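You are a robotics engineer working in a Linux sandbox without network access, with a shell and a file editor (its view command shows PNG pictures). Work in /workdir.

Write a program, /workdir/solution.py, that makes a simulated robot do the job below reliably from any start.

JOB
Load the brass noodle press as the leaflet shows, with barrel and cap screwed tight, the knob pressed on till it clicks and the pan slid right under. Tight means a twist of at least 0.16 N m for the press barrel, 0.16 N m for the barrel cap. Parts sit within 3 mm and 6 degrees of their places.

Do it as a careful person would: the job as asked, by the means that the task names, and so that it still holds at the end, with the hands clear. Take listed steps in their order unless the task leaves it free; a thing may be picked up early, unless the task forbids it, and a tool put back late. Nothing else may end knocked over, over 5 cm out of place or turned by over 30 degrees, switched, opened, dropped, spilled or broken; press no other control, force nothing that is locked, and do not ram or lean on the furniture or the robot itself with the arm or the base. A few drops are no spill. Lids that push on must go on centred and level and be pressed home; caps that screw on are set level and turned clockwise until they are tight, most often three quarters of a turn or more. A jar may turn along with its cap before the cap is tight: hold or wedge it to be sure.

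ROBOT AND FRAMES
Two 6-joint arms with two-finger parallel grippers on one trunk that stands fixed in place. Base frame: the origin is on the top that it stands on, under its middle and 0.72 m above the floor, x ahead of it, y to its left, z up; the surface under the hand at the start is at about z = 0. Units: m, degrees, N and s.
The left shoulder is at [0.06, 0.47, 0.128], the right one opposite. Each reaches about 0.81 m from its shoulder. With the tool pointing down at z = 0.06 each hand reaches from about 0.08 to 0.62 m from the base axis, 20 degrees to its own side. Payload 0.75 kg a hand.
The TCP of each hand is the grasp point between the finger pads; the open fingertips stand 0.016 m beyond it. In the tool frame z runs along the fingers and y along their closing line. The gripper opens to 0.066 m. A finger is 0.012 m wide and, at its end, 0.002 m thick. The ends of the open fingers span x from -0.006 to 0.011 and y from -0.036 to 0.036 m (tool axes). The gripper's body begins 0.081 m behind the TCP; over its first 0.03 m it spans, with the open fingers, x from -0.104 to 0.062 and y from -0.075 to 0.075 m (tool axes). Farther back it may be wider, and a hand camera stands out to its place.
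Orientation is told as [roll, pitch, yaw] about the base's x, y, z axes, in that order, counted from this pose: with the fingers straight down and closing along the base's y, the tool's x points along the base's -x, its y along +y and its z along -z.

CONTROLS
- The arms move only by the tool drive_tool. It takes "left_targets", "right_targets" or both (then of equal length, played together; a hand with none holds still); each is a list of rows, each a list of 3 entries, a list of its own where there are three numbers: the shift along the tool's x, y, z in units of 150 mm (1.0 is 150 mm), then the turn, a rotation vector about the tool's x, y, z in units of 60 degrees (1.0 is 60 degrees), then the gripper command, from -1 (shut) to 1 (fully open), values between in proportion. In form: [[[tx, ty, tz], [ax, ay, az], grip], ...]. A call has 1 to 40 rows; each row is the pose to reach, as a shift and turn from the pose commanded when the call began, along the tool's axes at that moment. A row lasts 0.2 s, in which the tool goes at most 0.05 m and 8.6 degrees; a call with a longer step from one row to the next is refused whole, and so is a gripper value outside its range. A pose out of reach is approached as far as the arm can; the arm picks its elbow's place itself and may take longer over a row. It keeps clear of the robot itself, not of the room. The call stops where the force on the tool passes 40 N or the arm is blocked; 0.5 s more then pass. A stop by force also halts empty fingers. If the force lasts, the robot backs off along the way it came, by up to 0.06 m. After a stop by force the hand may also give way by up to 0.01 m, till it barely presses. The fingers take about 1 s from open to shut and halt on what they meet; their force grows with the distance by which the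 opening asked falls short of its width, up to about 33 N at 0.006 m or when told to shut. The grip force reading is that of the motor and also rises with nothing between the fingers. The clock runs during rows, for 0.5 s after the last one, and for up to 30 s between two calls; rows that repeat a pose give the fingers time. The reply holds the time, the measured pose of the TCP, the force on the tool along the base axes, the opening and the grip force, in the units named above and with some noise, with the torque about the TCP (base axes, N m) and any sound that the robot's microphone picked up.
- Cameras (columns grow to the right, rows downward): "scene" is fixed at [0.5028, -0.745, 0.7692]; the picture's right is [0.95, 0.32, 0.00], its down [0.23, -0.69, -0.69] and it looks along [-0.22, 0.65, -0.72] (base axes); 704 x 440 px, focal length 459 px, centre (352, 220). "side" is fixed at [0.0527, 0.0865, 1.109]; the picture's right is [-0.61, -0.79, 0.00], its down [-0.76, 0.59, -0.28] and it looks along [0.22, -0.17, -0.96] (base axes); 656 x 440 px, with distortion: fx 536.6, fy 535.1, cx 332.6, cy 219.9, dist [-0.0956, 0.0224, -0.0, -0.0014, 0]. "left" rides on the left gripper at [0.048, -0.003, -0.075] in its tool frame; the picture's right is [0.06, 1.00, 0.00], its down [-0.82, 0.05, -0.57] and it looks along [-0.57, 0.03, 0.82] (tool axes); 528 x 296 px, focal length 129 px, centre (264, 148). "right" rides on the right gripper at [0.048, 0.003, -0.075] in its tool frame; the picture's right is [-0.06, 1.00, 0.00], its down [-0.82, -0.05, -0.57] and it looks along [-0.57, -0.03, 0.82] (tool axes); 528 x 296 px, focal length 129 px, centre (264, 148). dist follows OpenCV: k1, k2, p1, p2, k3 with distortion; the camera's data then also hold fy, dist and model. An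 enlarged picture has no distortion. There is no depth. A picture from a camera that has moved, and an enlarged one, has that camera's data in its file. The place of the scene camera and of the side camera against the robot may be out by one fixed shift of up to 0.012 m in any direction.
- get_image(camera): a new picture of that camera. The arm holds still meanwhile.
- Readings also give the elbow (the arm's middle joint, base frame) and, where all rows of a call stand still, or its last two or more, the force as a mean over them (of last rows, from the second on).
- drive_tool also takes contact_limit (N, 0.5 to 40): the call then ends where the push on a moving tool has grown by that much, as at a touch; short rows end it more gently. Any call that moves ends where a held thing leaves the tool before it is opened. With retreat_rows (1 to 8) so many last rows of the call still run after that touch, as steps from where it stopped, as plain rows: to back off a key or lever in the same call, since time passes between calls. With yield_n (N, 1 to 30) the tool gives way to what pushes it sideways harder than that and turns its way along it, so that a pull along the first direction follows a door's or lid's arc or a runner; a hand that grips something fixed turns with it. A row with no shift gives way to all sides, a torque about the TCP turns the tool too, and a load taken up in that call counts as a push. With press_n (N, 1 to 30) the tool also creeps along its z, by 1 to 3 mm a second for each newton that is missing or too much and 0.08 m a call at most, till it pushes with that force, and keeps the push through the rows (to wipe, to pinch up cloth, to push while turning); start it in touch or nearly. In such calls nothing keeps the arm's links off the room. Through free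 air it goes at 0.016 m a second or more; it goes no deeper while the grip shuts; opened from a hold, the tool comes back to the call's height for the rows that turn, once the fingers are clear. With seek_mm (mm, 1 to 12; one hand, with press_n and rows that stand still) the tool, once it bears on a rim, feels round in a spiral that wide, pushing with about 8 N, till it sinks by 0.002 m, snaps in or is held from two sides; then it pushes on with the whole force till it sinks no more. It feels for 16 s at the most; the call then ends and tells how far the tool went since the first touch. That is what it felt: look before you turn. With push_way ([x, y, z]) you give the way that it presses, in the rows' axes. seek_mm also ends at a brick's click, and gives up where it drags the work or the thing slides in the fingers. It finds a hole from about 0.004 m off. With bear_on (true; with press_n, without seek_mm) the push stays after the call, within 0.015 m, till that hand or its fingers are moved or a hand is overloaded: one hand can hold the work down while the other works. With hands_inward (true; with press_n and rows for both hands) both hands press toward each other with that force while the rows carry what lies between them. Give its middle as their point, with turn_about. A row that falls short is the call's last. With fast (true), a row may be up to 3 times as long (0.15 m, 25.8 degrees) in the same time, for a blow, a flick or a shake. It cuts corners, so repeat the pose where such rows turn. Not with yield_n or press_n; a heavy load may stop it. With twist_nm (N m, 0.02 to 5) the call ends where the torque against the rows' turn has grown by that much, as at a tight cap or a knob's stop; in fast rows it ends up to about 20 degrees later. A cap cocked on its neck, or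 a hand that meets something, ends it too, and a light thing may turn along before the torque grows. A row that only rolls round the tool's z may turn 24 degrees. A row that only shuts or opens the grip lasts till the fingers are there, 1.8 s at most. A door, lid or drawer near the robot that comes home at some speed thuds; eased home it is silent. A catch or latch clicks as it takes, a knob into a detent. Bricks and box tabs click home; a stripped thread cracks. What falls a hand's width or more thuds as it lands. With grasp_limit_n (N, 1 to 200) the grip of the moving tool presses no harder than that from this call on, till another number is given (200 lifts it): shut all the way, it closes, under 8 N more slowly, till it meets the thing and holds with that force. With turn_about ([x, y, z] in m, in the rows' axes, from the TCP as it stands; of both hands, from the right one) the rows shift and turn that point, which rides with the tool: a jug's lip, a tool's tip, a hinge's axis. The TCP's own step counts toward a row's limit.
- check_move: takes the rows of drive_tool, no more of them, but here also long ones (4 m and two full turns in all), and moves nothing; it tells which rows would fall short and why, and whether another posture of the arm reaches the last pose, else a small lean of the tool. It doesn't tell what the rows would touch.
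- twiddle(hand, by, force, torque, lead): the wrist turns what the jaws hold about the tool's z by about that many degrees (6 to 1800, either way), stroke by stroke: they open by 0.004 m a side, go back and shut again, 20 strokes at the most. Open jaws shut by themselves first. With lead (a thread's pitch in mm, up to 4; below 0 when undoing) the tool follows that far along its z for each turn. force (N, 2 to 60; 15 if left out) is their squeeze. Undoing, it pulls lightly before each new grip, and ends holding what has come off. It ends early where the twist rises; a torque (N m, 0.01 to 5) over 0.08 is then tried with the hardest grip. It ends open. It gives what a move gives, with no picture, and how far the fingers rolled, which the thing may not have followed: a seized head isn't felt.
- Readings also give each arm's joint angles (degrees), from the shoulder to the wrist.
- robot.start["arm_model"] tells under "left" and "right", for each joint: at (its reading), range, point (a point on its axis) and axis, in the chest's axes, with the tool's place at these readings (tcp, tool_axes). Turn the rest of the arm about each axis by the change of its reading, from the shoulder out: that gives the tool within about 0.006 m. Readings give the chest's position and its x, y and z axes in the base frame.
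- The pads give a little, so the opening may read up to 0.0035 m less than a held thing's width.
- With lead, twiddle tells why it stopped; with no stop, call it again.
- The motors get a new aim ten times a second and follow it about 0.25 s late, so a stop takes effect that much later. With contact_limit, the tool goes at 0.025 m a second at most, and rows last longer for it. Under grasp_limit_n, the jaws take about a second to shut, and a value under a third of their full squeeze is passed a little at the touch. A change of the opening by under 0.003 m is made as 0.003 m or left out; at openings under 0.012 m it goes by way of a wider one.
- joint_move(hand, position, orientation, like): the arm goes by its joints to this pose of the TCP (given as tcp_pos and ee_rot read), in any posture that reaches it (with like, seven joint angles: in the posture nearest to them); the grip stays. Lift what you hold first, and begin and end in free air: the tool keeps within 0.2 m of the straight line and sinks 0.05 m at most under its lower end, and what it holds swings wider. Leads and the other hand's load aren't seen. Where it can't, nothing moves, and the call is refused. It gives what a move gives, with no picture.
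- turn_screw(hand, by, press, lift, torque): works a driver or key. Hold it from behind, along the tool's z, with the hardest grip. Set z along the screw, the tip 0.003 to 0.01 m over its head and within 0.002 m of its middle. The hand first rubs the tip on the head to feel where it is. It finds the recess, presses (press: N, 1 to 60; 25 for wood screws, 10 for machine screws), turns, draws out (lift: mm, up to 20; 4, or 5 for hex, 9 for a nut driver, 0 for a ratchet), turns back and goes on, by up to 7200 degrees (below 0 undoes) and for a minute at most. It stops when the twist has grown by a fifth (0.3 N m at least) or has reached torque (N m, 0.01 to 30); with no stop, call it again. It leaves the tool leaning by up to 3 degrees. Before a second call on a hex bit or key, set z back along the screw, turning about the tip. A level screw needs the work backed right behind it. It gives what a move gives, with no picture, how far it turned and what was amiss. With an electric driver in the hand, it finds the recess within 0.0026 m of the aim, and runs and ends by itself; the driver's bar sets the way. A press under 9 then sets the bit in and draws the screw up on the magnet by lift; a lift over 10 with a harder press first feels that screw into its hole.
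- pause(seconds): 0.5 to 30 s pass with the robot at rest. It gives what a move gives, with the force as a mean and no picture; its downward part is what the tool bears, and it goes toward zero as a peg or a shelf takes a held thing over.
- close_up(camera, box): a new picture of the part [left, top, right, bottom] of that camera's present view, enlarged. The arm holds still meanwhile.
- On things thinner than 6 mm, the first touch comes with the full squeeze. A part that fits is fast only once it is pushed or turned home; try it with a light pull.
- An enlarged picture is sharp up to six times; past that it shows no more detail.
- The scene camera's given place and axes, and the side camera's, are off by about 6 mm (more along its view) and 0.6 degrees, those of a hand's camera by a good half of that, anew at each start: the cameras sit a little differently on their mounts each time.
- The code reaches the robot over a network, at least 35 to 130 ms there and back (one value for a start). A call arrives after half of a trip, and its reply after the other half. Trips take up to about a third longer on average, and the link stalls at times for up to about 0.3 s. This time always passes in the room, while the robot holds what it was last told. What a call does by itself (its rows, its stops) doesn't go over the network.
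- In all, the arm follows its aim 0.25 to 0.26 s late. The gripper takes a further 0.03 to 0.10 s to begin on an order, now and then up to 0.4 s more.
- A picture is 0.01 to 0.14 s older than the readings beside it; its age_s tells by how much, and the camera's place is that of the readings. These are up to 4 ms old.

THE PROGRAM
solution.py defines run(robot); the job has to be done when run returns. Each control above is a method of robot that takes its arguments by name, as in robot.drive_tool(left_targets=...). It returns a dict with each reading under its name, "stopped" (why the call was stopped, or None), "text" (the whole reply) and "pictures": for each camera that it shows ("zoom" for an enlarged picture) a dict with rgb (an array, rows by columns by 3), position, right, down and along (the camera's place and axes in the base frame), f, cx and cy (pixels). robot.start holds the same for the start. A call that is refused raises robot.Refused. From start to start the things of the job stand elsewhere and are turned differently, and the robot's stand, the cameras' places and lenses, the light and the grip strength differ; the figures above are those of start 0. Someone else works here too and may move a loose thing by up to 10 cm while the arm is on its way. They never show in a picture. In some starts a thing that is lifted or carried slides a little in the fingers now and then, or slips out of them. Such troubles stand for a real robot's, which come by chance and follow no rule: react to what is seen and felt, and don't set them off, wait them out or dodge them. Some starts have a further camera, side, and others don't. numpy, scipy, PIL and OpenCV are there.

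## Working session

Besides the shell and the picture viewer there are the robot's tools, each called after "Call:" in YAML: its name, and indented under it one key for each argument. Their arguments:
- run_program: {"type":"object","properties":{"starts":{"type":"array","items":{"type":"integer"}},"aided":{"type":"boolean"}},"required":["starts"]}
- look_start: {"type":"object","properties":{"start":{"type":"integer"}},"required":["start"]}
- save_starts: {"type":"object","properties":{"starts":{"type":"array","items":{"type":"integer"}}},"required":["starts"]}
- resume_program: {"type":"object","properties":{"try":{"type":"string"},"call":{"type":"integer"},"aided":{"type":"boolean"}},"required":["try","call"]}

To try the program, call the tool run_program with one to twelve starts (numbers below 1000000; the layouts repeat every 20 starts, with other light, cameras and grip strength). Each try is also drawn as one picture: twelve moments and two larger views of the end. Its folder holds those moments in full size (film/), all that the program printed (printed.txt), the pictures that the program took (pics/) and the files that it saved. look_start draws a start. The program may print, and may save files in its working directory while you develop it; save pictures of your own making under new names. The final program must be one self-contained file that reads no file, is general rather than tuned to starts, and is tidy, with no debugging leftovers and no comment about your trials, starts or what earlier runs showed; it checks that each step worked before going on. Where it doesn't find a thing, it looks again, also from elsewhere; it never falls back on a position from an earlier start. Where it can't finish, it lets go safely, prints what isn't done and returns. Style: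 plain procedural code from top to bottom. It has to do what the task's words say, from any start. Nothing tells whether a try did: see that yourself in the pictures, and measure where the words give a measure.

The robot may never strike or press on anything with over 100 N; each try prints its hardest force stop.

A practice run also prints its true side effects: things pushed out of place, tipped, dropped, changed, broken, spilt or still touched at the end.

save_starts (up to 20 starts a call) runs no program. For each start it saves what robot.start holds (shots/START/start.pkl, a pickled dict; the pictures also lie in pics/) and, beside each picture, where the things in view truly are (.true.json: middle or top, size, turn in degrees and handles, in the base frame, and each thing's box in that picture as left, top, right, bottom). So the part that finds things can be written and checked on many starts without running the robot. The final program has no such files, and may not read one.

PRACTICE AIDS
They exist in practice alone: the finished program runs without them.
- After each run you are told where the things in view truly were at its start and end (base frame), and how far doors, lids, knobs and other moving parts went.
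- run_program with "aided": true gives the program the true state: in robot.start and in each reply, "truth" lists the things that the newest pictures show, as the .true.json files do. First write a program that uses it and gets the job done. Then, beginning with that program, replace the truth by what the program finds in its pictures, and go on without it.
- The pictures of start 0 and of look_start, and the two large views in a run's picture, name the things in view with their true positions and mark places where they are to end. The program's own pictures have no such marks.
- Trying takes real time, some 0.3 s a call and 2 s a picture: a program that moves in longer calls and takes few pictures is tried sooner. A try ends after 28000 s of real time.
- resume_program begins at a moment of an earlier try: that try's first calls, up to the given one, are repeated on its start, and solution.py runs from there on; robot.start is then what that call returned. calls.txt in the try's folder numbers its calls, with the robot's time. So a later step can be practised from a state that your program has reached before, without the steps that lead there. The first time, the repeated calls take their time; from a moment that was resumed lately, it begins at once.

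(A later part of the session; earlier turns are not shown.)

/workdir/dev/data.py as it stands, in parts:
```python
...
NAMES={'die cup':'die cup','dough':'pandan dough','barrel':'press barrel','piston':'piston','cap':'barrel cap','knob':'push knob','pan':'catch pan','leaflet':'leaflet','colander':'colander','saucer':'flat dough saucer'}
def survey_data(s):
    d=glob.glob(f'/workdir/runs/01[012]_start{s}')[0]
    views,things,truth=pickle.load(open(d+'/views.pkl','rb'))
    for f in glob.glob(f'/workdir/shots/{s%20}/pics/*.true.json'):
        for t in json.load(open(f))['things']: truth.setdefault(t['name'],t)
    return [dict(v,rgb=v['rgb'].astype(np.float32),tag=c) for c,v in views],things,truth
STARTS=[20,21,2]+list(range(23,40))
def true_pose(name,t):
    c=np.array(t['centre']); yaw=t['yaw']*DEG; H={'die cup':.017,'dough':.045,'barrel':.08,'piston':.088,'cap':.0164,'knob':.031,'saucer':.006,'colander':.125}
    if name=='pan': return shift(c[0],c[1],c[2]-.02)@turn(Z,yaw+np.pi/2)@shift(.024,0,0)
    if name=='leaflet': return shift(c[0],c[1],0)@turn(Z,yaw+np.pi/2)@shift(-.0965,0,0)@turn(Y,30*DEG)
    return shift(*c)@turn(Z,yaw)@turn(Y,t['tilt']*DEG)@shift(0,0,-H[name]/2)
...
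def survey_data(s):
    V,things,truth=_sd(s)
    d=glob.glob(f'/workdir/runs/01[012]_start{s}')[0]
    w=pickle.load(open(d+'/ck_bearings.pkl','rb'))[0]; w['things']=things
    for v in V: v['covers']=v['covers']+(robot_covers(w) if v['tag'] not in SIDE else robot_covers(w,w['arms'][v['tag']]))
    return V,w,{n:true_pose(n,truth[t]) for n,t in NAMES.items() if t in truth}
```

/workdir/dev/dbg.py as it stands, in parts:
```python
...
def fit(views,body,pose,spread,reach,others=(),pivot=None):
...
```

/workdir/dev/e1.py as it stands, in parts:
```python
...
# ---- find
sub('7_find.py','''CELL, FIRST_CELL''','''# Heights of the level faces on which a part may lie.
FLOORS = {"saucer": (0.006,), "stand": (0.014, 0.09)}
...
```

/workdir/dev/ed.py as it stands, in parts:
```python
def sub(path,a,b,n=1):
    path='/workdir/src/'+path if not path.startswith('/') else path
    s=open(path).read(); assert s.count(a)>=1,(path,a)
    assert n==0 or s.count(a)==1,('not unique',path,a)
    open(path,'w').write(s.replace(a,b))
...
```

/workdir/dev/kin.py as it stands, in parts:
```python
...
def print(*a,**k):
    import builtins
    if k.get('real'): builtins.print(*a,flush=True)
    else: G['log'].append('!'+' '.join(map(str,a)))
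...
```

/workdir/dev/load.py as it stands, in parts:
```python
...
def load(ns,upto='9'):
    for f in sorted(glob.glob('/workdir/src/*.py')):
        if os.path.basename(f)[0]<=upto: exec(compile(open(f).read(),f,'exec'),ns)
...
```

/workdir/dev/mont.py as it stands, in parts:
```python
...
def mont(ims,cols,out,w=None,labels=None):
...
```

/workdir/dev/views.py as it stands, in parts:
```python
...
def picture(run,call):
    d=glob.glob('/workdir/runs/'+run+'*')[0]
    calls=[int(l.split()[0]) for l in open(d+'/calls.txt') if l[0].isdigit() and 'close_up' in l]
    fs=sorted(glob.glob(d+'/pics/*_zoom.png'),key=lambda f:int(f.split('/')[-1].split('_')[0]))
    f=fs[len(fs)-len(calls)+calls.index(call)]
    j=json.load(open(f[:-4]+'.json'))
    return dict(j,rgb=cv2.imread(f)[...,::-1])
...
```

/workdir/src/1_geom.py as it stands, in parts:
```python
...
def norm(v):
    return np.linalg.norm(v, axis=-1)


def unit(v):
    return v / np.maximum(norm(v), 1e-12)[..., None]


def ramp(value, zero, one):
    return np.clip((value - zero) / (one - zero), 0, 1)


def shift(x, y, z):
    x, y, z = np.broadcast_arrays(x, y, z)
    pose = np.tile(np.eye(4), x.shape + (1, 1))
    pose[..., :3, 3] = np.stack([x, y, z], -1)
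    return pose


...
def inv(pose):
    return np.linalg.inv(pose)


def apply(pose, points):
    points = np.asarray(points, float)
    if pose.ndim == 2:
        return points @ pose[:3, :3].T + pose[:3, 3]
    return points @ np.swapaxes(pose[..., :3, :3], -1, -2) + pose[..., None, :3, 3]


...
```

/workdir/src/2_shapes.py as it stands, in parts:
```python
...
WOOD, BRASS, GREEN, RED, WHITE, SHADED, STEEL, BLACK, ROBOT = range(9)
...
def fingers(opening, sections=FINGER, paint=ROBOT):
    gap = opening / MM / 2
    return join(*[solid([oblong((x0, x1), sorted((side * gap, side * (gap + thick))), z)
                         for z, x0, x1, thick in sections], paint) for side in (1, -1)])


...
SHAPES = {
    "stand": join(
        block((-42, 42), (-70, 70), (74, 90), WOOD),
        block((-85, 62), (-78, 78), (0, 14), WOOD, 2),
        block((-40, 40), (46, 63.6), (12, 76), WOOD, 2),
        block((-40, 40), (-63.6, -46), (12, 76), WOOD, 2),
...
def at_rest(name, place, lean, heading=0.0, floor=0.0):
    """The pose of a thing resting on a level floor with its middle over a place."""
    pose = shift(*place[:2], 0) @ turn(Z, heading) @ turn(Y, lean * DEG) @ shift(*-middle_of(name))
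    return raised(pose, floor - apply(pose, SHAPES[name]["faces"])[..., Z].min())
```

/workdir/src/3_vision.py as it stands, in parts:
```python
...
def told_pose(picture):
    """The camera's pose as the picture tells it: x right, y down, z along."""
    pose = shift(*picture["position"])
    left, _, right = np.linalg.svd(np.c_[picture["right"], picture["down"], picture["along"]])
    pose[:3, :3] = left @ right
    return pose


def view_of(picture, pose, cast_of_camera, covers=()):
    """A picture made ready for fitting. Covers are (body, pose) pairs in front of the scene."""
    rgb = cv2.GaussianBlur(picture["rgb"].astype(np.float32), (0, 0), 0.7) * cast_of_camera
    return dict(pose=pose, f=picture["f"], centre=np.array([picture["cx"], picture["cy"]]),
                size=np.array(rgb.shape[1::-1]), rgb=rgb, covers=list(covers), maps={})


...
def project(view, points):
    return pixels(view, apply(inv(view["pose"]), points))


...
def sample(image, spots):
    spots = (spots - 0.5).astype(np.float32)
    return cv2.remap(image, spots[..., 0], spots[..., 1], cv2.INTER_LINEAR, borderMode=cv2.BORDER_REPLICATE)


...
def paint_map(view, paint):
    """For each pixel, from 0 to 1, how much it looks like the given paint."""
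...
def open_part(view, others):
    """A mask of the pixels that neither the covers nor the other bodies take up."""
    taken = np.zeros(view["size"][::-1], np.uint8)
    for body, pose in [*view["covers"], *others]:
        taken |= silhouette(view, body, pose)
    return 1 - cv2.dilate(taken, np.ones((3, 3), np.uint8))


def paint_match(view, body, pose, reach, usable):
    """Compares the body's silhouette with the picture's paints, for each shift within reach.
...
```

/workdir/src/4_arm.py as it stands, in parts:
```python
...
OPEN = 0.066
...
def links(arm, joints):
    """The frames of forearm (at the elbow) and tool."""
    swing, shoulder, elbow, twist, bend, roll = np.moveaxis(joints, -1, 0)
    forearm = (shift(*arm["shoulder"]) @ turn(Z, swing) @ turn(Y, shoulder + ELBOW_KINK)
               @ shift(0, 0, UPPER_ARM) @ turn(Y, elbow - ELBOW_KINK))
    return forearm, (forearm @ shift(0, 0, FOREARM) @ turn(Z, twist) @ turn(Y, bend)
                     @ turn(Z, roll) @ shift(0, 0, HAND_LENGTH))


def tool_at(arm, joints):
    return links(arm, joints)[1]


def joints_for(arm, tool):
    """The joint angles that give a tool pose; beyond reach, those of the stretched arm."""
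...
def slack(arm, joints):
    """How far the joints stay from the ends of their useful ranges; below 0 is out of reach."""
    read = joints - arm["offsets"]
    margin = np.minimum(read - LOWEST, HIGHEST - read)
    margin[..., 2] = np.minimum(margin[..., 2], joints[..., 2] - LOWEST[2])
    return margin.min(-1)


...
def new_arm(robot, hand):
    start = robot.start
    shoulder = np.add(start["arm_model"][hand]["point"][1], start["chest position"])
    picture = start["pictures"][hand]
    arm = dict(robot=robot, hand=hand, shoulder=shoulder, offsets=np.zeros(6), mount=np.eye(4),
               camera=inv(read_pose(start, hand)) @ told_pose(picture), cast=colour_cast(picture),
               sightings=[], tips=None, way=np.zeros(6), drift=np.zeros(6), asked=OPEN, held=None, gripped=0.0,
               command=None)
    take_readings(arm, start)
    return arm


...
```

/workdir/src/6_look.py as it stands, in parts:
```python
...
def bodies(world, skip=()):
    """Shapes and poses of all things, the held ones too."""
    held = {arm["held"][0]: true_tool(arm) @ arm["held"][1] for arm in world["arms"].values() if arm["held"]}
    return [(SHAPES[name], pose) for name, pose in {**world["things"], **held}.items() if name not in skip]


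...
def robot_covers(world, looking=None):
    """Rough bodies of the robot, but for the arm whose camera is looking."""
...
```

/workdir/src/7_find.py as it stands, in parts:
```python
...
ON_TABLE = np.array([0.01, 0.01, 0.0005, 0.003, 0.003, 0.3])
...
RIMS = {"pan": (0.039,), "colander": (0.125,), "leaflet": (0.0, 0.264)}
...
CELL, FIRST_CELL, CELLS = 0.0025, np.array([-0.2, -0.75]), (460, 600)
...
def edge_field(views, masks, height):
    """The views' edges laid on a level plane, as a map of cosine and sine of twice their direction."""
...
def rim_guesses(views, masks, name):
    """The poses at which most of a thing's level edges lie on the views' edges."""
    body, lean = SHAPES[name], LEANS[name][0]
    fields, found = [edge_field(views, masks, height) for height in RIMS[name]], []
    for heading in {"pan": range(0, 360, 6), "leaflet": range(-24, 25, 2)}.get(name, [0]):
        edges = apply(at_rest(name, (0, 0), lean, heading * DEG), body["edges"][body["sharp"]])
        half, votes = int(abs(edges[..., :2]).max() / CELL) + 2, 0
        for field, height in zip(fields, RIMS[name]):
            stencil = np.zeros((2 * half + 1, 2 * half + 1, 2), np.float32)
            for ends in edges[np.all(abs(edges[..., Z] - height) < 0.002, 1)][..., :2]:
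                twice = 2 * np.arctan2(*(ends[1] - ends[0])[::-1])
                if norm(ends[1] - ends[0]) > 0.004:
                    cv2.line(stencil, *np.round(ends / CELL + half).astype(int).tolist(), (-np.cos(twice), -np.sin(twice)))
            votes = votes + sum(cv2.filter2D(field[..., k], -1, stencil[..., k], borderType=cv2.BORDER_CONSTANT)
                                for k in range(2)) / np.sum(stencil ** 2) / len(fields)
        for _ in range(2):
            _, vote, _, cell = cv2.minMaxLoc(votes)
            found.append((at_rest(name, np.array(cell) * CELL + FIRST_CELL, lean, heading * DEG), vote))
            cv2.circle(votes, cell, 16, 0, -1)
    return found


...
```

View /workdir/dev/a.png

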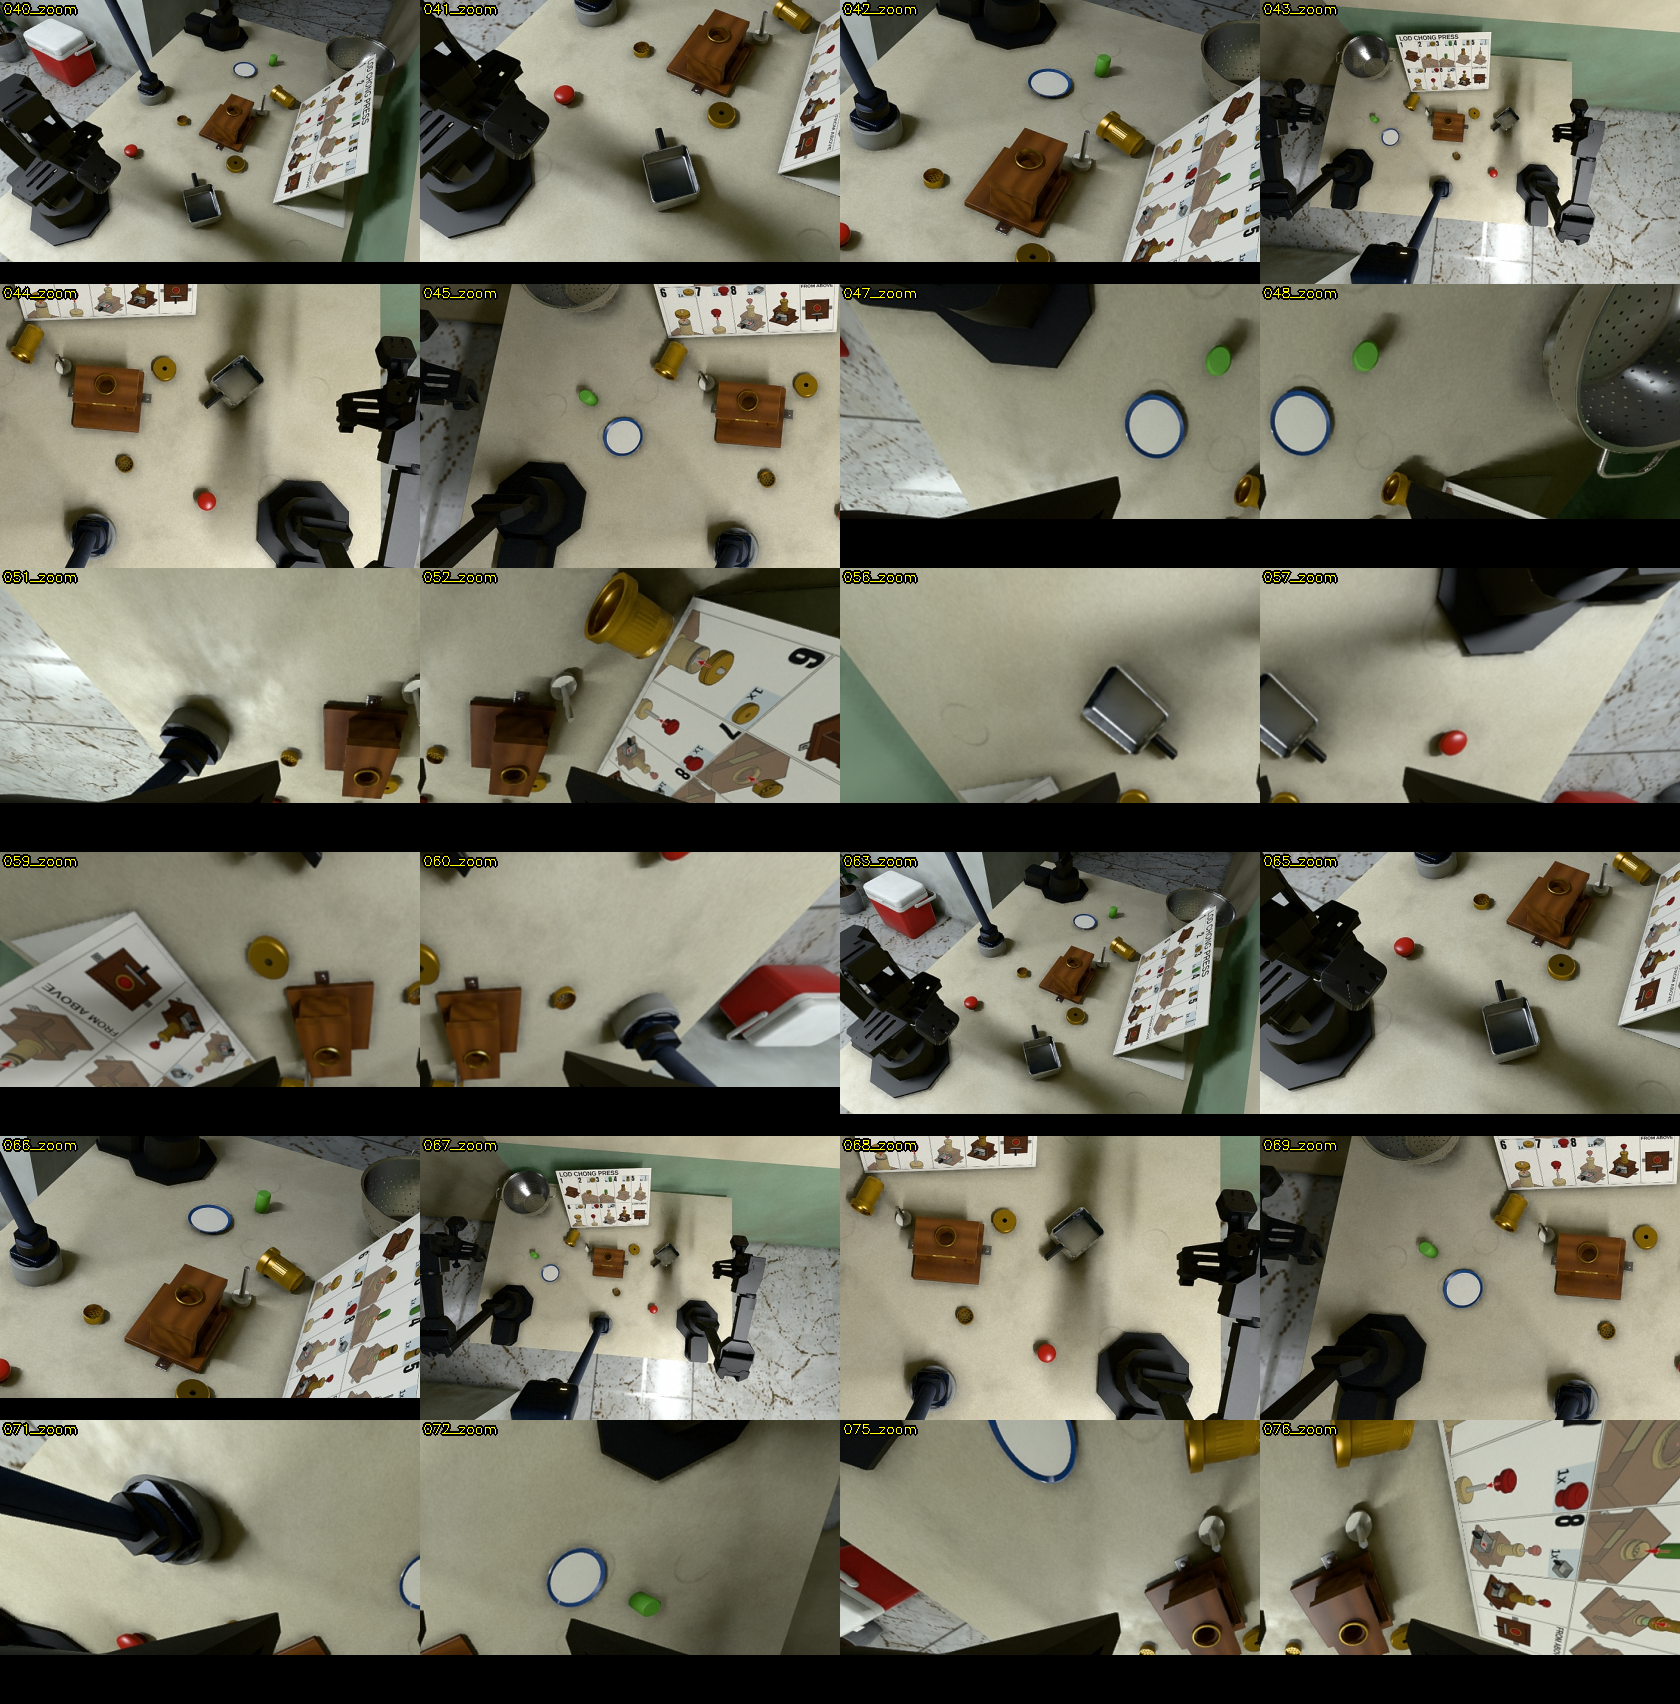

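```bash
cd /workdir && cat dev/t7.py; cat dev/load.py; ls runs | tail -40 | tr '\n' ' '; ls runs/*/ck_bearings.pkl | wc -l; cat runs/046_start66/pics/052_zoom.json; nproc
```

```text
from data import *
ims=[];lab=[]
which=sys.argv[1]; starts=list(map(int,sys.argv[2:])) or STARTS
for s in starts:
    V,w,truth=survey_data(s); out=[]; t0=time.time()
    if which=='noside': V=[v for v in V if v['tag']!='side']
    if which=='hands': V=[v for v in V if v['tag'] in SIDE]
    for name in ('leaflet','colander','barrel','cap','die cup','knob','saucer','dough','pan','piston'):
        f=search(w,V,name,LEANS[name][:2 if name=='dough' else 1])
        if f['merit']==0: out.append(name[:4]+' NONE'); continue
        T=f['pose']; e=a=0
        if name in truth:
            e=norm(apply(T,middle_of(name))-apply(truth[name],middle_of(name)))*1000
            a=np.arccos(np.clip(T[:3,2]@truth[name][:3,2] if name not in('pan','leaflet') else T[:3,1]@truth[name][:3,1],-1,1))/DEG
        bad=e>14 or a>8
        out.append('%s %.2f/%.2f'%(name[:4],f['match'],f['score'])+(' BAD %.0f %.0f'%(e,a) if bad else ''))
        if f['merit']>.3: w['things'][name]=T
        if bad:
            v=max(V,key=lambda v:len(outline(v,SHAPES[name],T)['spots'])); ims.append(overlay(globals(),v,[(SHAPES[name],T)])); lab.append(f'{s} {name}')
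    print(s,' '.join(out),'%.0fs'%(time.time()-t0),flush=True)
if ims: mont(ims[:12],3,'dev/a.png',640,lab[:12])
import glob,os
def load(ns,upto='9'):
    for f in sorted(glob.glob('/workdir/src/*.py')):
        if os.path.basename(f)[0]<=upto: exec(compile(open(f).read(),f,'exec'),ns)
def overlay(ns,view,items,z=2,others=()):
    import cv2,numpy as np
    im=cv2.resize(np.clip(view['rgb'][...,::-1],0,255),None,fx=z,fy=z,interpolation=cv2.INTER_CUBIC)
    im=(255*(np.clip(im,0,255)/255.)**.75).astype(np.uint8)
    for body,T in items:
        o=ns['outline'](view,body,T,others)
        for u,b in zip(o['spots'],o['border']):
            cv2.circle(im,tuple(((u*z-.5)*16).astype(int).tolist()),15,(255,0,60) if b else (255,255,0),-1,cv2.LINE_AA,4)
    return im
018_start2 019_start2 020_start2 021_start2 022_start2 023_start2 024_start2 025_start2 026_start2 027_start2 028_start2 029_start2 030_start2 031_start2 032_start2 033_start2 034_start42 035_start40 035_start41 035_start43 035_start44 036_start0 037_start41 037_start43 037_start49 037_start50 038_start41 039_start41 040_start41 041_start41 042_start41 043_start41 044_start41 045_start43 046_start61 046_start64 046_start65 046_start66 046_start67 046_start68 35
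{"position": [0.2903, 0.3001, 0.3412], "right": [0.9977, 0.0365, -0.0575], "down": [0.068, -0.5786, 0.8127], "along": [-0.0036, -0.8147, -0.5798], "f": 269.6, "cx": 89.8, "cy": 301.6, "age_s": 0.052}2
```

```bash
cd /workdir && cat dev/data.py; ls runs/*/ck_survey.pkl | tr '\n' ' '; ls runs | head -60 | tr '\n' ' '; head -5 runs/046_start66/calls.txt
```

```text
import sys,pickle,glob,time,json
sys.path.insert(0,'/workdir/dev')
from load import *; from mont import mont
load(globals())
np.set_printoptions(precision=2,suppress=True,linewidth=200)
NAMES={'die cup':'die cup','dough':'pandan dough','barrel':'press barrel','piston':'piston','cap':'barrel cap','knob':'push knob','pan':'catch pan','leaflet':'leaflet','colander':'colander','saucer':'flat dough saucer'}
def survey_data(s):
    d=glob.glob(f'/workdir/runs/01[012]_start{s}')[0]
    views,things,truth=pickle.load(open(d+'/views.pkl','rb'))
    for f in glob.glob(f'/workdir/shots/{s%20}/pics/*.true.json'):
        for t in json.load(open(f))['things']: truth.setdefault(t['name'],t)
    return [dict(v,rgb=v['rgb'].astype(np.float32),tag=c) for c,v in views],things,truth
STARTS=[20,21,2]+list(range(23,40))
def true_pose(name,t):
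    c=np.array(t['centre']); yaw=t['yaw']*DEG; H={'die cup':.017,'dough':.045,'barrel':.08,'piston':.088,'cap':.0164,'knob':.031,'saucer':.006,'colander':.125}
    if name=='pan': return shift(c[0],c[1],c[2]-.02)@turn(Z,yaw+np.pi/2)@shift(.024,0,0)
    if name=='leaflet': return shift(c[0],c[1],0)@turn(Z,yaw+np.pi/2)@shift(-.0965,0,0)@turn(Y,30*DEG)
    return shift(*c)@turn(Z,yaw)@turn(Y,t['tilt']*DEG)@shift(0,0,-H[name]/2)
_sd=survey_data
def survey_data(s):
    V,things,truth=_sd(s)
    d=glob.glob(f'/workdir/runs/01[012]_start{s}')[0]
    w=pickle.load(open(d+'/ck_bearings.pkl','rb'))[0]; w['things']=things
    for v in V: v['covers']=v['covers']+(robot_covers(w) if v['tag'] not in SIDE else robot_covers(w,w['arms'][v['tag']]))
    return V,w,{n:true_pose(n,truth[t]) for n,t in NAMES.items() if t in truth}
runs/013_start2/ck_survey.pkl runs/034_start42/ck_survey.pkl runs/035_start40/ck_survey.pkl runs/035_start41/ck_survey.pkl runs/035_start43/ck_survey.pkl runs/035_start44/ck_survey.pkl runs/037_start41/ck_survey.pkl runs/037_start43/ck_survey.pkl runs/037_start49/ck_survey.pkl runs/037_start50/ck_survey.pkl runs/046_start61/ck_survey.pkl runs/046_start64/ck_survey.pkl runs/046_start65/ck_survey.pkl runs/046_start66/ck_survey.pkl runs/046_start67/ck_survey.pkl runs/046_start68/ck_survey.pkl 002_start0 003_start2 004_start2 005_start12 005_start2 006_start2 007_start0 007_start1 007_start2 007_start3 007_start4 007_start5 007_start6 007_start7 007_start8 007_start9 008_start10 008_start11 008_start12 008_start13 008_start14 008_start15 008_start16 008_start17 008_start18 008_start19 009_start2 010_start2 011_start20 011_start21 011_start23 011_start24 011_start25 011_start26 011_start27 011_start28 011_start29 011_start30 012_start31 012_start32 012_start33 012_start34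 012_start35 012_start36 012_start37 012_start38 012_start39 013_start2 014_start2 015_start2 016_start2 017_start2 018_start2 019_start2 020_start2 021_start2 022_start2 023_start2 024_start2 025_start2 1 0.8 s joint_move
2 3.8 s drive_tool
3 4.6 s joint_move
4 7.6 s drive_tool
5 7.6 s close_up
```

```bash
cd /workdir && cat > dev/data2.py <<'E'
from data import *
import os,cv2
def pictures_of(d):
    fs=sorted(glob.glob(d+'/pics/*_zoom.png'),key=lambda f:int(os.path.basename(f).split('_')[0]))
    calls=[int(l.split()[0]) for l in open(d+'/calls.txt') if 'close_up' in l]
    return dict(zip(calls,fs))
def load_pic(f):
    p=json.load(open(f[:-4]+'.json')); p['rgb']=cv2.imread(f)[...,::-1].copy(); return p
def view_from(w,start,f):
    p=load_pic(f)
    for c in w['cameras']:
        if norm(np.array(p['position'])-start['pictures'][c]['position'])<0.001:
            return dict(view_of(p,w['cameras'][c][0],w['cameras'][c][1],robot_covers(w)),tag=c)
    best=None
    for h,arm in w['arms'].items():
        tool=told_pose(p)@inv(arm['camera']); read=joints_for(arm,tool)
        cost=-slack(arm,read+arm['offsets']).clip(max=0)*10+norm(tool[:3,3]-arm['shoulder'])
        if best is None or cost<best[0]: best=cost,arm,read
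    _,arm,read=best
    tool=tool_at(arm,read+arm['offsets'])
    return dict(view_of(p,tool@arm['camera']@arm['mount'],arm['cast'],robot_covers(w,arm)+[(fingers(OPEN),tool)]),tag=arm['hand'],file=f)
def layout_truth(s):
    truth={}
    for f in glob.glob(f'/workdir/shots/{s%20}/pics/*.true.json'):
        for t in json.load(open(f))['things']: truth.setdefault(t['name'],t)
    T={n:true_pose(n,truth[t]) for n,t in NAMES.items() if t in truth}
    return T
STANDS={0:(.38,.05),1:(.18,-.05),2:(.33,0),3:(.33,.1),4:(.38,-.05),5:(.33,0),6:(.33,0),7:(.33,-.05),8:(.28,-.05),9:(.33,-.05),10:(.33,0),11:(.33,-.05),12:(.33,0),13:(.38,-.05),14:(.38,-.05),15:(.38,-.05),16:(.33,.1),17:(.38,-.05),18:(.33,0),19:(.33,0)}
def run_data(d,steps=1):
    d='/workdir/runs/'+d; s=int(d.split('start')[1])
    w,n,start=pickle.load(open(d+'/ck_bearings.pkl','rb'))
    n2=pickle.load(open(d+'/ck_survey.pkl','rb'))[1]
    P=pictures_of(d); ks=[k for k in P if n<k<=n2][:(3*len(w['cameras'])+8)*steps]
    V=[view_from(w,start,P[k]) for k in ks]
    fix=w['things']['stand']@shift(-STANDS[s%20][0],-STANDS[s%20][1],0)
    return V,w,{k:fix@T for k,T in layout_truth(s).items()}
def all_data():
    for s in STARTS: yield str(s),lambda s=s: survey_data(s)
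    for f in sorted(glob.glob('/workdir/runs/0[3-9]*/ck_survey.pkl')):
        d=f.split('/')[-2]
        if os.path.exists(f.replace('survey','bearings')): yield d,lambda d=d: run_data(d)
E
cat > dev/t8.py <<'E'
from data2 import *
V,w,T=run_data('046_start66')
w['things']=pickle.load(open('/workdir/runs/046_start66/ck_survey.pkl','rb'))[0]['things']
print(T.keys(), T['piston'][:3,3])
ims=[]
for v in V:
    c=project(v,apply(T['piston'],[0,0,0.03]))
    if np.all((c>0)&(c<v['size'])):
        f=fit([v],SHAPES['piston'],T['piston'],ON_TABLE,0.008,bodies(w))
        m=paint_match(v,SHAPES['piston'],f['pose'],0.003,open_part(v,bodies(w)))
        print(v['tag'],f['score'],f['count'],m[0].max(),m[2])
        r=int(0.08*v['f']/norm(v['pose'][:3,3]-T['piston'][:3,3]))
        g=np.stack(np.meshgrid(*[np.linspace(-r,r,200)]*2),-1)+c
        ims+=[np.clip(sample(v['rgb'],g)[...,::-1]*1.4,0,255).astype(np.uint8)]+[np.repeat((255*sample(paint_map(v,p),g)).astype(np.uint8)[...,None],3,2) for p in (WHITE,STEEL)]
mont(ims,6,'/workdir/dev/a.png')
E
cd dev && python3 t8.py
```

```text
dict_keys(['die cup', 'dough', 'barrel', 'piston', 'cap', 'knob', 'pan', 'leaflet', 'saucer']) [0.4  0.11 0.  ]
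scene 0.7707425870793658 66 -0.003428676286417057 0.996969696969697
scene 0.860220747608226 98 -0.07681913678171999 0.9969512195121951
scene 0.859103449380284 122 -0.025284480228806635 0.996996996996997
side 0.7490160505663043 28 -0.09008790323556948 0.9964788732394366
side 0.8293527633278043 73 -0.06812025968693505 0.99644128113879
side 0.7816152137748816 71 -0.06195147805962681 0.9964788732394366
left 0.8683860656658919 56 -0.1130929991256359 0.695054945054945
left 0.8668222741457106 114 -0.1647082261049031 0.9972527472527473
right 0.7269643905433197 26 0.0022306871344977435 0.18018018018018017
right 0.5751218881595831 19 0.020875991512138488 0.10882352941176471
```

View /workdir/dev/a.png

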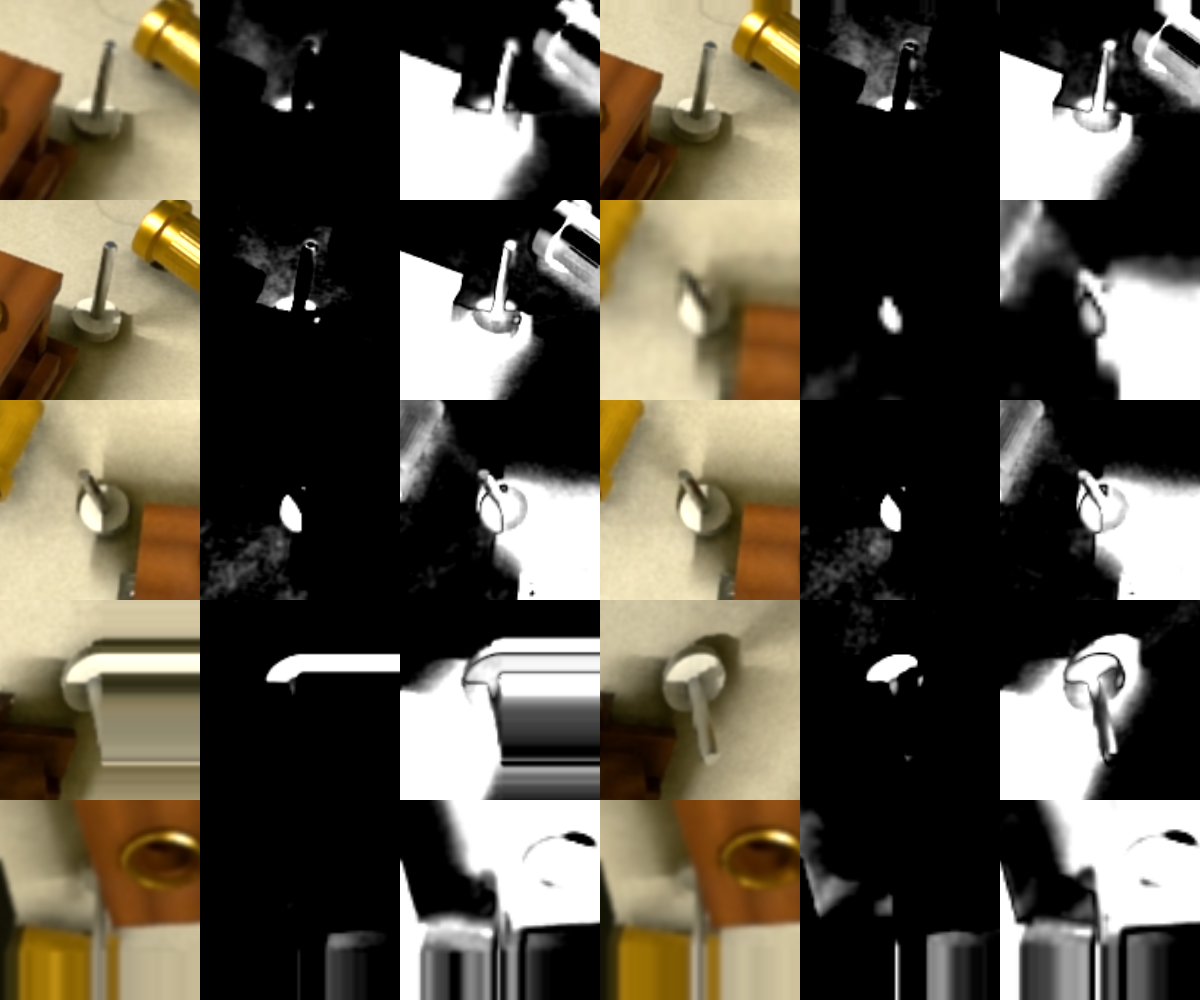

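```bash
cd /workdir/dev && cat ed.py && python3 - <<'E'
from ed import *
sub('7_find.py','''                if norm(ends[1] - ends[0]) > 0.004:
''','''                if norm(ends[1] - ends[0]) > 0.0025:
''')
E
cat > t8.py <<'E'
from data2 import *
RIMS['piston']=(0.0107,)
def job(item):
    tag,get=DATA[item]
    V,w,T=get()
    for n in ('leaflet','colander','barrel','cap','die cup','knob','saucer','dough','pan'):
        if n in T:
            f=fit(V,SHAPES[n],T[n],ON_TABLE,0.008,[]); w['things'][n]=f['pose']
    out=tag+':'
    for which in ('all','noside'):
        U=[v for v in V if which=='all' or v['tag']!='side']
        masks=[open_part(v,bodies(w)) for v in U]
        F=edge_field(U,masks,0.0107)
        body=SHAPES['piston']; edges=body['edges'][body['sharp']]; half=10
        stencil=np.zeros((21,21,2),np.float32)
        for ends in edges[np.all(abs(edges[...,Z]-0.0107)<0.002,1)][...,:2]:
            twice=2*np.arctan2(*(ends[1]-ends[0])[::-1])
            if norm(ends[1]-ends[0])>0.0025: cv2.line(stencil,*np.round(ends/CELL+half).astype(int).tolist(),(-np.cos(twice),-np.sin(twice)))
        votes=sum(cv2.filter2D(F[...,k],-1,stencil[...,k],borderType=cv2.BORDER_CONSTANT) for k in range(2))/np.sum(stencil**2)
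        out+=' | '
        for i in range(4):
            _,vote,_,cell=cv2.minMaxLoc(votes); cv2.circle(votes,cell,16,0,-1)
            P=at_rest('piston',np.array(cell)*CELL+FIRST_CELL,0)
            showing=[v for k,v in enumerate(U) if paint_match(v,body,P,0,masks[k])[2]>0.25]
            f=fit(showing,body,P,ON_TABLE,0.008,bodies(w,['saucer'])) if showing else dict(score=0,pose=P)
            out+=' %s%.2f/%.2f'%('*' if norm(f['pose'][:3,3]-T['piston'][:3,3])<0.015 else ' ',vote,f['score'])
    print(out,flush=True)
DATA=list(all_data())
import multiprocessing as mp
cv2.setNumThreads(1)
with mp.Pool(2) as p: p.map(job,range(len(DATA)),1)
E
OMP_NUM_THREADS=1 OPENBLAS_NUM_THREADS=1 timeout 550 python3 t8.py
```

```text
def sub(path,a,b,n=1):
    path='/workdir/src/'+path if not path.startswith('/') else path
    s=open(path).read(); assert s.count(a)>=1,(path,a)
    assert n==0 or s.count(a)==1,('not unique',path,a)
    open(path,'w').write(s.replace(a,b))
def redef(path,name,text):
    import re
    path='/workdir/src/'+path
    s=open(path).read()
    m=re.search(r'^def %s\(.*?(?=^\S|\Z)'%name,s,re.S|re.M)
    m=re.compile(r'^def %s\(.*?\n(?=\n\n\S|\Z)'%name,re.S|re.M).search(s); assert m,name
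    new=text.strip('\n')+'\n' if text.strip() else ''
    s=s[:m.start()]+new+(s[m.end():] if new else s[m.end():].lstrip('\n'))
    open(path,'w').write(s)
20: |  *0.37/0.88  0.23/0.31  0.21/0.36  0.19/0.42 |  *0.34/0.88  0.23/0.31  0.22/0.24  0.21/0.40
21: |   0.28/0.52 *0.26/0.83  0.23/0.38  0.19/0.29 |   0.22/0.43  0.21/0.37  0.19/0.49 *0.18/0.87
2: |  *0.27/0.88  0.25/0.37  0.25/0.27  0.21/0.32 |   0.25/0.41  0.23/0.27  0.21/0.33 *0.19/0.42
23: |   0.27/0.53 *0.25/0.89  0.21/0.31  0.17/0.33 |  *0.24/0.88  0.20/0.38  0.17/0.37  0.17/0.38
25: |  *0.30/0.83  0.25/0.38  0.23/0.34  0.21/0.39 |  *0.24/0.82  0.19/0.38  0.16/0.42  0.16/0.23
24: |   0.27/0.47 *0.24/0.85  0.23/0.44  0.23/0.37 |   0.25/0.35  0.25/0.42  0.25/0.38  0.21/0.61
26: |   0.28/0.49  0.28/0.47  0.22/0.32  0.22/0.39 |   0.28/0.49 *0.23/0.82  0.20/0.38  0.20/0.43
27: |   0.25/0.29 *0.25/0.90  0.22/0.33  0.20/0.34 |   0.24/0.41 *0.21/0.88  0.18/0.28  0.16/0.45
28: |  *0.28/0.83  0.22/0.32  0.22/0.42  0.20/0.31 |  *0.27/0.78  0.24/0.43  0.22/0.31  0.19/0.36
29: |  *0.25/0.77  0.23/0.38  0.21/0.35  0.20/0.46 |  *0.22/0.72  0.20/0.27  0.19/0.32  0.17/0.44
30: |  *0.27/0.75  0.24/0.37  0.24/0.24  0.23/0.52 |   0.24/0.33  0.24/0.67  0.23/0.33 *0.21/0.75
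31: |  *0.40/0.86  0.27/0.42  0.23/0.41  0.21/0.21 |  *0.39/0.87  0.27/0.41  0.26/0.45  0.22/0.34
32: |  *0.26/0.90  0.21/0.44  0.18/0.48  0.17/0.56 |  *0.21/0.90  0.20/0.47  0.19/0.42  0.19/0.35
33: |   0.29/0.46 *0.26/0.82  0.22/0.38  0.21/0.27 |   0.26/0.29  0.26/0.44  0.24/0.35 *0.22/0.81
34: |   0.28/0.42  0.23/0.46 *0.22/0.93  0.21/0.48 |   0.23/0.41  0.21/0.48  0.18/0.39  0.16/0.36
35: |   0.26/0.32 *0.23/0.92  0.21/0.38  0.20/0.27 |  *0.21/0.92  0.19/0.24  0.16/0.33  0.15/0.29
36: |   0.32/0.44 *0.24/0.78  0.19/0.30  0.18/0.25 |   0.37/0.45 *0.23/0.74  0.19/0.26  0.19/0.33
37: |  *0.37/0.85  0.30/0.38  0.28/0.47  0.23/0.40 |  *0.36/0.86  0.32/0.39  0.26/0.45  0.22/0.36
38: |  *0.27/0.89  0.23/0.37  0.23/0.36  0.23/0.21 |   0.24/0.35  0.24/0.40 *0.22/0.91  0.21/0.51
39: |   0.34/0.43 *0.28/0.92  0.25/0.44  0.22/0.42 |   0.26/0.40  0.23/0.53  0.23/0.52 *0.22/0.89
034_start42: |   0.25/0.31  0.24/0.31  0.24/0.52  0.23/0.39 |   0.25/0.33 *0.22/0.90  0.22/0.31  0.21/0.29
035_start40: |  *0.34/0.86  0.22/0.40  0.21/0.26  0.21/0.32 |  *0.29/0.81  0.24/0.34  0.23/0.26  0.19/0.49
035_start41: |   0.30/0.52  0.24/0.42  0.22/0.40  0.21/0.40 |   0.23/0.49  0.22/0.40 *0.21/0.89  0.19/0.40
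035_start43: |   0.28/0.36  0.26/0.30  0.23/0.39 *0.20/0.90 |   0.27/0.49  0.20/0.19 *0.19/0.89  0.18/0.32
035_start44: |  *0.26/0.89  0.23/0.28  0.21/0.36  0.20/0.45 |   0.24/0.33  0.20/0.50  0.20/0.25  0.19/0.28
037_start41: |   0.31/0.52  0.22/0.46  0.21/0.42  0.21/0.35 |   0.24/0.41  0.22/0.38  0.19/0.38 *0.19/0.90
037_start43: |   0.28/0.34  0.27/0.33  0.23/0.42 *0.21/0.87 |   0.29/0.55 *0.21/0.86  0.20/0.31  0.18/0.28
037_start49: |  *0.27/0.89  0.19/0.34  0.19/0.47  0.18/0.39 |  *0.20/0.91  0.18/0.32  0.17/0.59  0.17/0.46
037_start50: |  *0.27/0.89  0.24/0.39  0.24/0.51  0.24/0.52 |   0.25/0.48  0.25/0.59 *0.22/0.89  0.22/0.40
046_start61: |  *0.30/0.82  0.30/0.45  0.25/0.37  0.18/0.32 |   0.29/0.44 *0.23/0.79  0.18/0.44  0.18/0.69
046_start64: |   0.27/0.31  0.27/0.43  0.24/0.44  0.22/0.31 |   0.25/0.30  0.23/0.44  0.23/0.49  0.21/0.30
046_start65: |  *0.28/0.72  0.26/0.46  0.26/0.36  0.26/0.44 |   0.29/0.42  0.27/0.35 *0.22/0.75  0.20/0.44
046_start66: |   0.29/0.48  0.23/0.53  0.21/0.35  0.18/0.42 |   0.30/0.48  0.19/0.32  0.18/0.52  0.17/0.28
046_start67: |  *0.24/0.89  0.23/0.37  0.22/0.45  0.21/0.50 |  *0.21/0.89  0.21/0.37  0.20/0.36  0.17/0.26
046_start68: |  *0.30/0.80  0.22/0.39  0.19/0.36  0.19/0.41 |  *0.29/0.79  0.19/0.39  0.18/0.26  0.18/0.41
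```

```bash
cd /workdir/dev && python3 - <<'E'
from ed import *
sub('7_find.py','''                if norm(ends[1] - ends[0]) > 0.0025:
''','''                if norm(ends[1] - ends[0]) > 0.004:
''')
E
cat > t8.py <<'E'
from data2 import *
def rod_votes(views, masks):
    cells = np.stack(np.meshgrid(*map(np.arange, CELLS)), -1) * CELL + FIRST_CELL
    total, count = 0.0, 5.0
    for view, mask in zip(views, masks):
        light = np.log(view["rgb"][..., 2] + 20)
        across = unit(cells - view["pose"][:2, 3])[..., ::-1] * [1, -1]
        for height in (0.02, 0.035, 0.05, 0.065, 0.08):
            spots = [project(view, np.dstack([cells + side * across, np.full(CELLS[::-1], height)]).reshape(-1,3)).reshape(cells.shape) for side in (-0.008, 0.008)]
            left, *inner, right = [sample(light, spots[0] + share * (spots[1] - spots[0])) for share in (0, 0.32, 0.5, 0.68, 1)]
            streak = np.maximum(np.minimum(left, right) - np.min(inner, 0), np.max(inner, 0) - np.maximum(left, right))
            seen = np.all((spots[0] > 0) & (spots[0] < view["size"]), -1) * sample(mask, spots[0])* sample(mask, spots[1])
            total, count = total + seen * ramp(streak, 0.04, 0.25), count + seen
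    return np.float32(total / count)
def job(item):
    tag,get=DATA[item]
    V,w,T=get()
    for n in ('leaflet','colander','barrel','cap','die cup','knob','saucer','dough','pan'):
        if n in T:
            f=fit(V,SHAPES[n],T[n],ON_TABLE,0.008,[]); w['things'][n]=f['pose']
    out=tag+':'
    for which in ('all','noside'):
        U=[v for v in V if which=='all' or v['tag']!='side']
        masks=[open_part(v,bodies(w,['saucer'])) for v in U]
        t0=time.time(); votes=rod_votes(U,masks); body=SHAPES['piston']
        cells = np.stack(np.meshgrid(*map(np.arange, CELLS)), -1) * CELL + FIRST_CELL
        votes*=(cells[...,0]>-0.04)&(cells[...,0]<0.65)&(abs(cells[...,1])<0.55)
        out+=' %.0fs| '%(time.time()-t0)
        for i in range(4):
            _,vote,_,cell=cv2.minMaxLoc(votes); cv2.circle(votes,cell,16,0,-1)
            P=at_rest('piston',np.array(cell)*CELL+FIRST_CELL,0)
            showing=[v for k,v in enumerate(U) if paint_match(v,body,P,0,masks[k])[2]>0.25]
            f=fit(showing,body,P,ON_TABLE,0.008,bodies(w,['saucer'])) if showing else dict(score=0,pose=P)
            out+=' %s%.2f/%.2f'%('*' if norm(f['pose'][:3,3]-T['piston'][:3,3])<0.015 else ' ',vote,f['score'])
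    print(out,flush=True)
DATA=list(all_data())
import multiprocessing as mp
cv2.setNumThreads(1)
with mp.Pool(2) as p: p.map(job,range(len(DATA)),1)
E
OMP_NUM_THREADS=1 OPENBLAS_NUM_THREADS=1 timeout 570 python3 t8.py
```

```text
21: 3s|  *0.72/0.83  0.65/0.32  0.53/0.39  0.44/0.32 2s|  *0.71/0.86  0.52/0.39  0.47/0.25  0.44/0.37
20: 3s|   0.53/0.28  0.51/0.45  0.41/0.25  0.40/0.22 3s|   0.67/0.29  0.67/0.28  0.64/0.27  0.54/0.29
2: 3s|   0.55/0.28  0.54/0.32 *0.54/0.88  0.38/0.23 3s|   0.78/0.32  0.66/0.31  0.54/0.33 *0.51/0.86
23: 4s|  *0.78/0.89  0.52/0.44  0.43/0.32  0.43/0.35 3s|  *0.76/0.89  0.49/0.34  0.44/0.31  0.43/0.29
24: 3s|  *0.80/0.86  0.55/0.34  0.50/0.30  0.41/0.25 3s|  *0.74/0.85  0.69/0.29  0.56/0.27  0.55/0.00
25: 4s|  *0.66/0.82  0.58/0.26  0.44/0.26  0.42/0.33 3s|   0.54/0.29  0.51/0.27  0.50/0.34  0.39/0.21
26: 3s|  *0.71/0.81  0.60/0.31  0.46/0.34  0.43/0.42 3s|   0.62/0.37  0.54/0.27 *0.51/0.82  0.42/0.43
27: 4s|  *0.73/0.90  0.46/0.31  0.43/0.37  0.38/0.40 3s|  *0.74/0.89  0.50/0.22  0.45/0.20  0.40/0.27
28: 3s|  *0.65/0.83  0.54/0.37  0.44/0.35  0.43/0.25 3s|  *0.60/0.80  0.55/0.36  0.46/0.26  0.44/0.30
29: 4s|  *0.80/0.77  0.58/0.34  0.46/0.21  0.43/0.14 3s|   0.79/0.29  0.55/0.31 *0.50/0.73  0.44/0.35
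30: 4s|  *0.81/0.74  0.69/0.48  0.51/0.23  0.44/0.31 3s|  *0.85/0.74  0.70/0.26  0.67/0.47  0.64/0.37
31: 4s|  *0.69/0.86  0.47/0.30  0.40/0.27  0.38/0.46 3s|   0.74/0.31  0.66/0.34  0.57/0.29  0.56/0.28
32: 3s|   0.72/0.44 *0.70/0.91  0.51/0.33  0.46/0.28 3s|   0.77/0.29 *0.75/0.90  0.63/0.24  0.60/0.46
33: 4s|  *0.86/0.82  0.58/0.24  0.57/0.48  0.56/0.28 3s|  *0.77/0.81  0.74/0.26  0.62/0.34  0.58/0.32
34: 4s|  *0.77/0.93  0.44/0.23  0.43/0.24  0.42/0.23 3s|  *0.70/0.92  0.50/0.23  0.50/0.23  0.44/0.21
35: 3s|  *0.81/0.93  0.54/0.24  0.44/0.00  0.41/0.25 3s|  *0.77/0.92  0.50/0.22  0.49/0.28  0.44/0.00
36: 3s|  *0.63/0.77  0.54/0.27  0.34/0.26  0.32/0.41 3s|  *0.60/0.72  0.52/0.28  0.44/0.26  0.43/0.23
37: 3s|  *0.67/0.51  0.56/0.26  0.41/0.21  0.36/0.25 3s|   0.70/0.25 *0.68/0.51  0.56/0.24  0.56/0.28
38: 3s|  *0.82/0.90  0.53/0.28  0.45/0.18  0.44/0.22 3s|  *0.88/0.92  0.67/0.30  0.62/0.35  0.59/0.26
39: 3s|   0.83/0.36  0.72/0.49  0.62/0.45  0.54/0.36 3s|   0.77/0.40  0.62/0.45  0.52/0.22  0.50/0.27
034_start42: 3s|  *0.85/0.92  0.56/0.37  0.44/0.28  0.36/0.42 3s|  *0.83/0.90  0.74/0.35  0.59/0.37  0.51/0.31
035_start40: 4s|  *0.67/0.86  0.53/0.52  0.37/0.28  0.35/0.29 3s|   0.67/0.40  0.57/0.32 *0.54/0.82  0.43/0.27
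035_start41: 4s|  *0.79/0.89  0.71/0.44  0.46/0.36  0.46/0.41 3s|  *0.79/0.89  0.71/0.44  0.46/0.36  0.46/0.45
035_start43: 4s|  *0.71/0.90  0.46/0.30  0.43/0.32  0.38/0.48 3s|  *0.62/0.89  0.60/0.36  0.42/0.49  0.38/0.22
035_start44: 4s|  *0.81/0.88  0.64/0.36  0.54/0.23  0.42/0.20 3s|   0.75/0.26 *0.73/0.89  0.65/0.48  0.52/0.35
037_start41: 4s|  *0.79/0.90  0.67/0.48  0.48/0.31  0.46/0.37 3s|  *0.79/0.90  0.67/0.48  0.48/0.30  0.46/0.37
037_start43: 4s|  *0.69/0.86  0.48/0.32  0.44/0.33  0.38/0.48 3s|   0.65/0.34 *0.58/0.69  0.45/0.49  0.39/0.14
037_start49: 4s|   0.60/0.35  0.50/0.25  0.50/0.33  0.49/0.30 3s|   0.68/0.29  0.62/0.34 *0.50/0.92  0.47/0.27
037_start50: 4s|  *0.77/0.89  0.72/0.44  0.50/0.37  0.40/0.27 3s|  *0.86/0.89  0.76/0.38  0.56/0.37  0.49/0.28
046_start61: 3s|  *0.85/0.82  0.52/0.49  0.46/0.27  0.41/0.25 3s|  *0.80/0.78  0.52/0.49  0.48/0.26  0.46/0.28
046_start64: 4s|  *0.84/0.58  0.62/0.33  0.55/0.39  0.49/0.34 3s|  *0.80/0.73  0.63/0.31  0.62/0.39  0.56/0.30
046_start65: 3s|  *0.83/0.73  0.48/0.30  0.45/0.29  0.43/0.39 3s|  *0.78/0.75  0.71/0.32  0.67/0.43  0.56/0.24
046_start66: 3s|  *0.86/0.85  0.67/0.46  0.39/0.44  0.39/0.27 3s|  *0.78/0.84  0.54/0.23  0.53/0.31  0.52/0.29
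046_start67: 4s|  *0.87/0.89  0.79/0.40  0.67/0.44  0.47/0.38 3s|  *0.84/0.88  0.67/0.43  0.66/0.35  0.45/0.31
046_start68: 3s|  *0.57/0.80  0.49/0.30  0.48/0.43  0.36/0.00 3s|  *0.63/0.44  0.61/0.34  0.60/0.47  0.54/0.24
```

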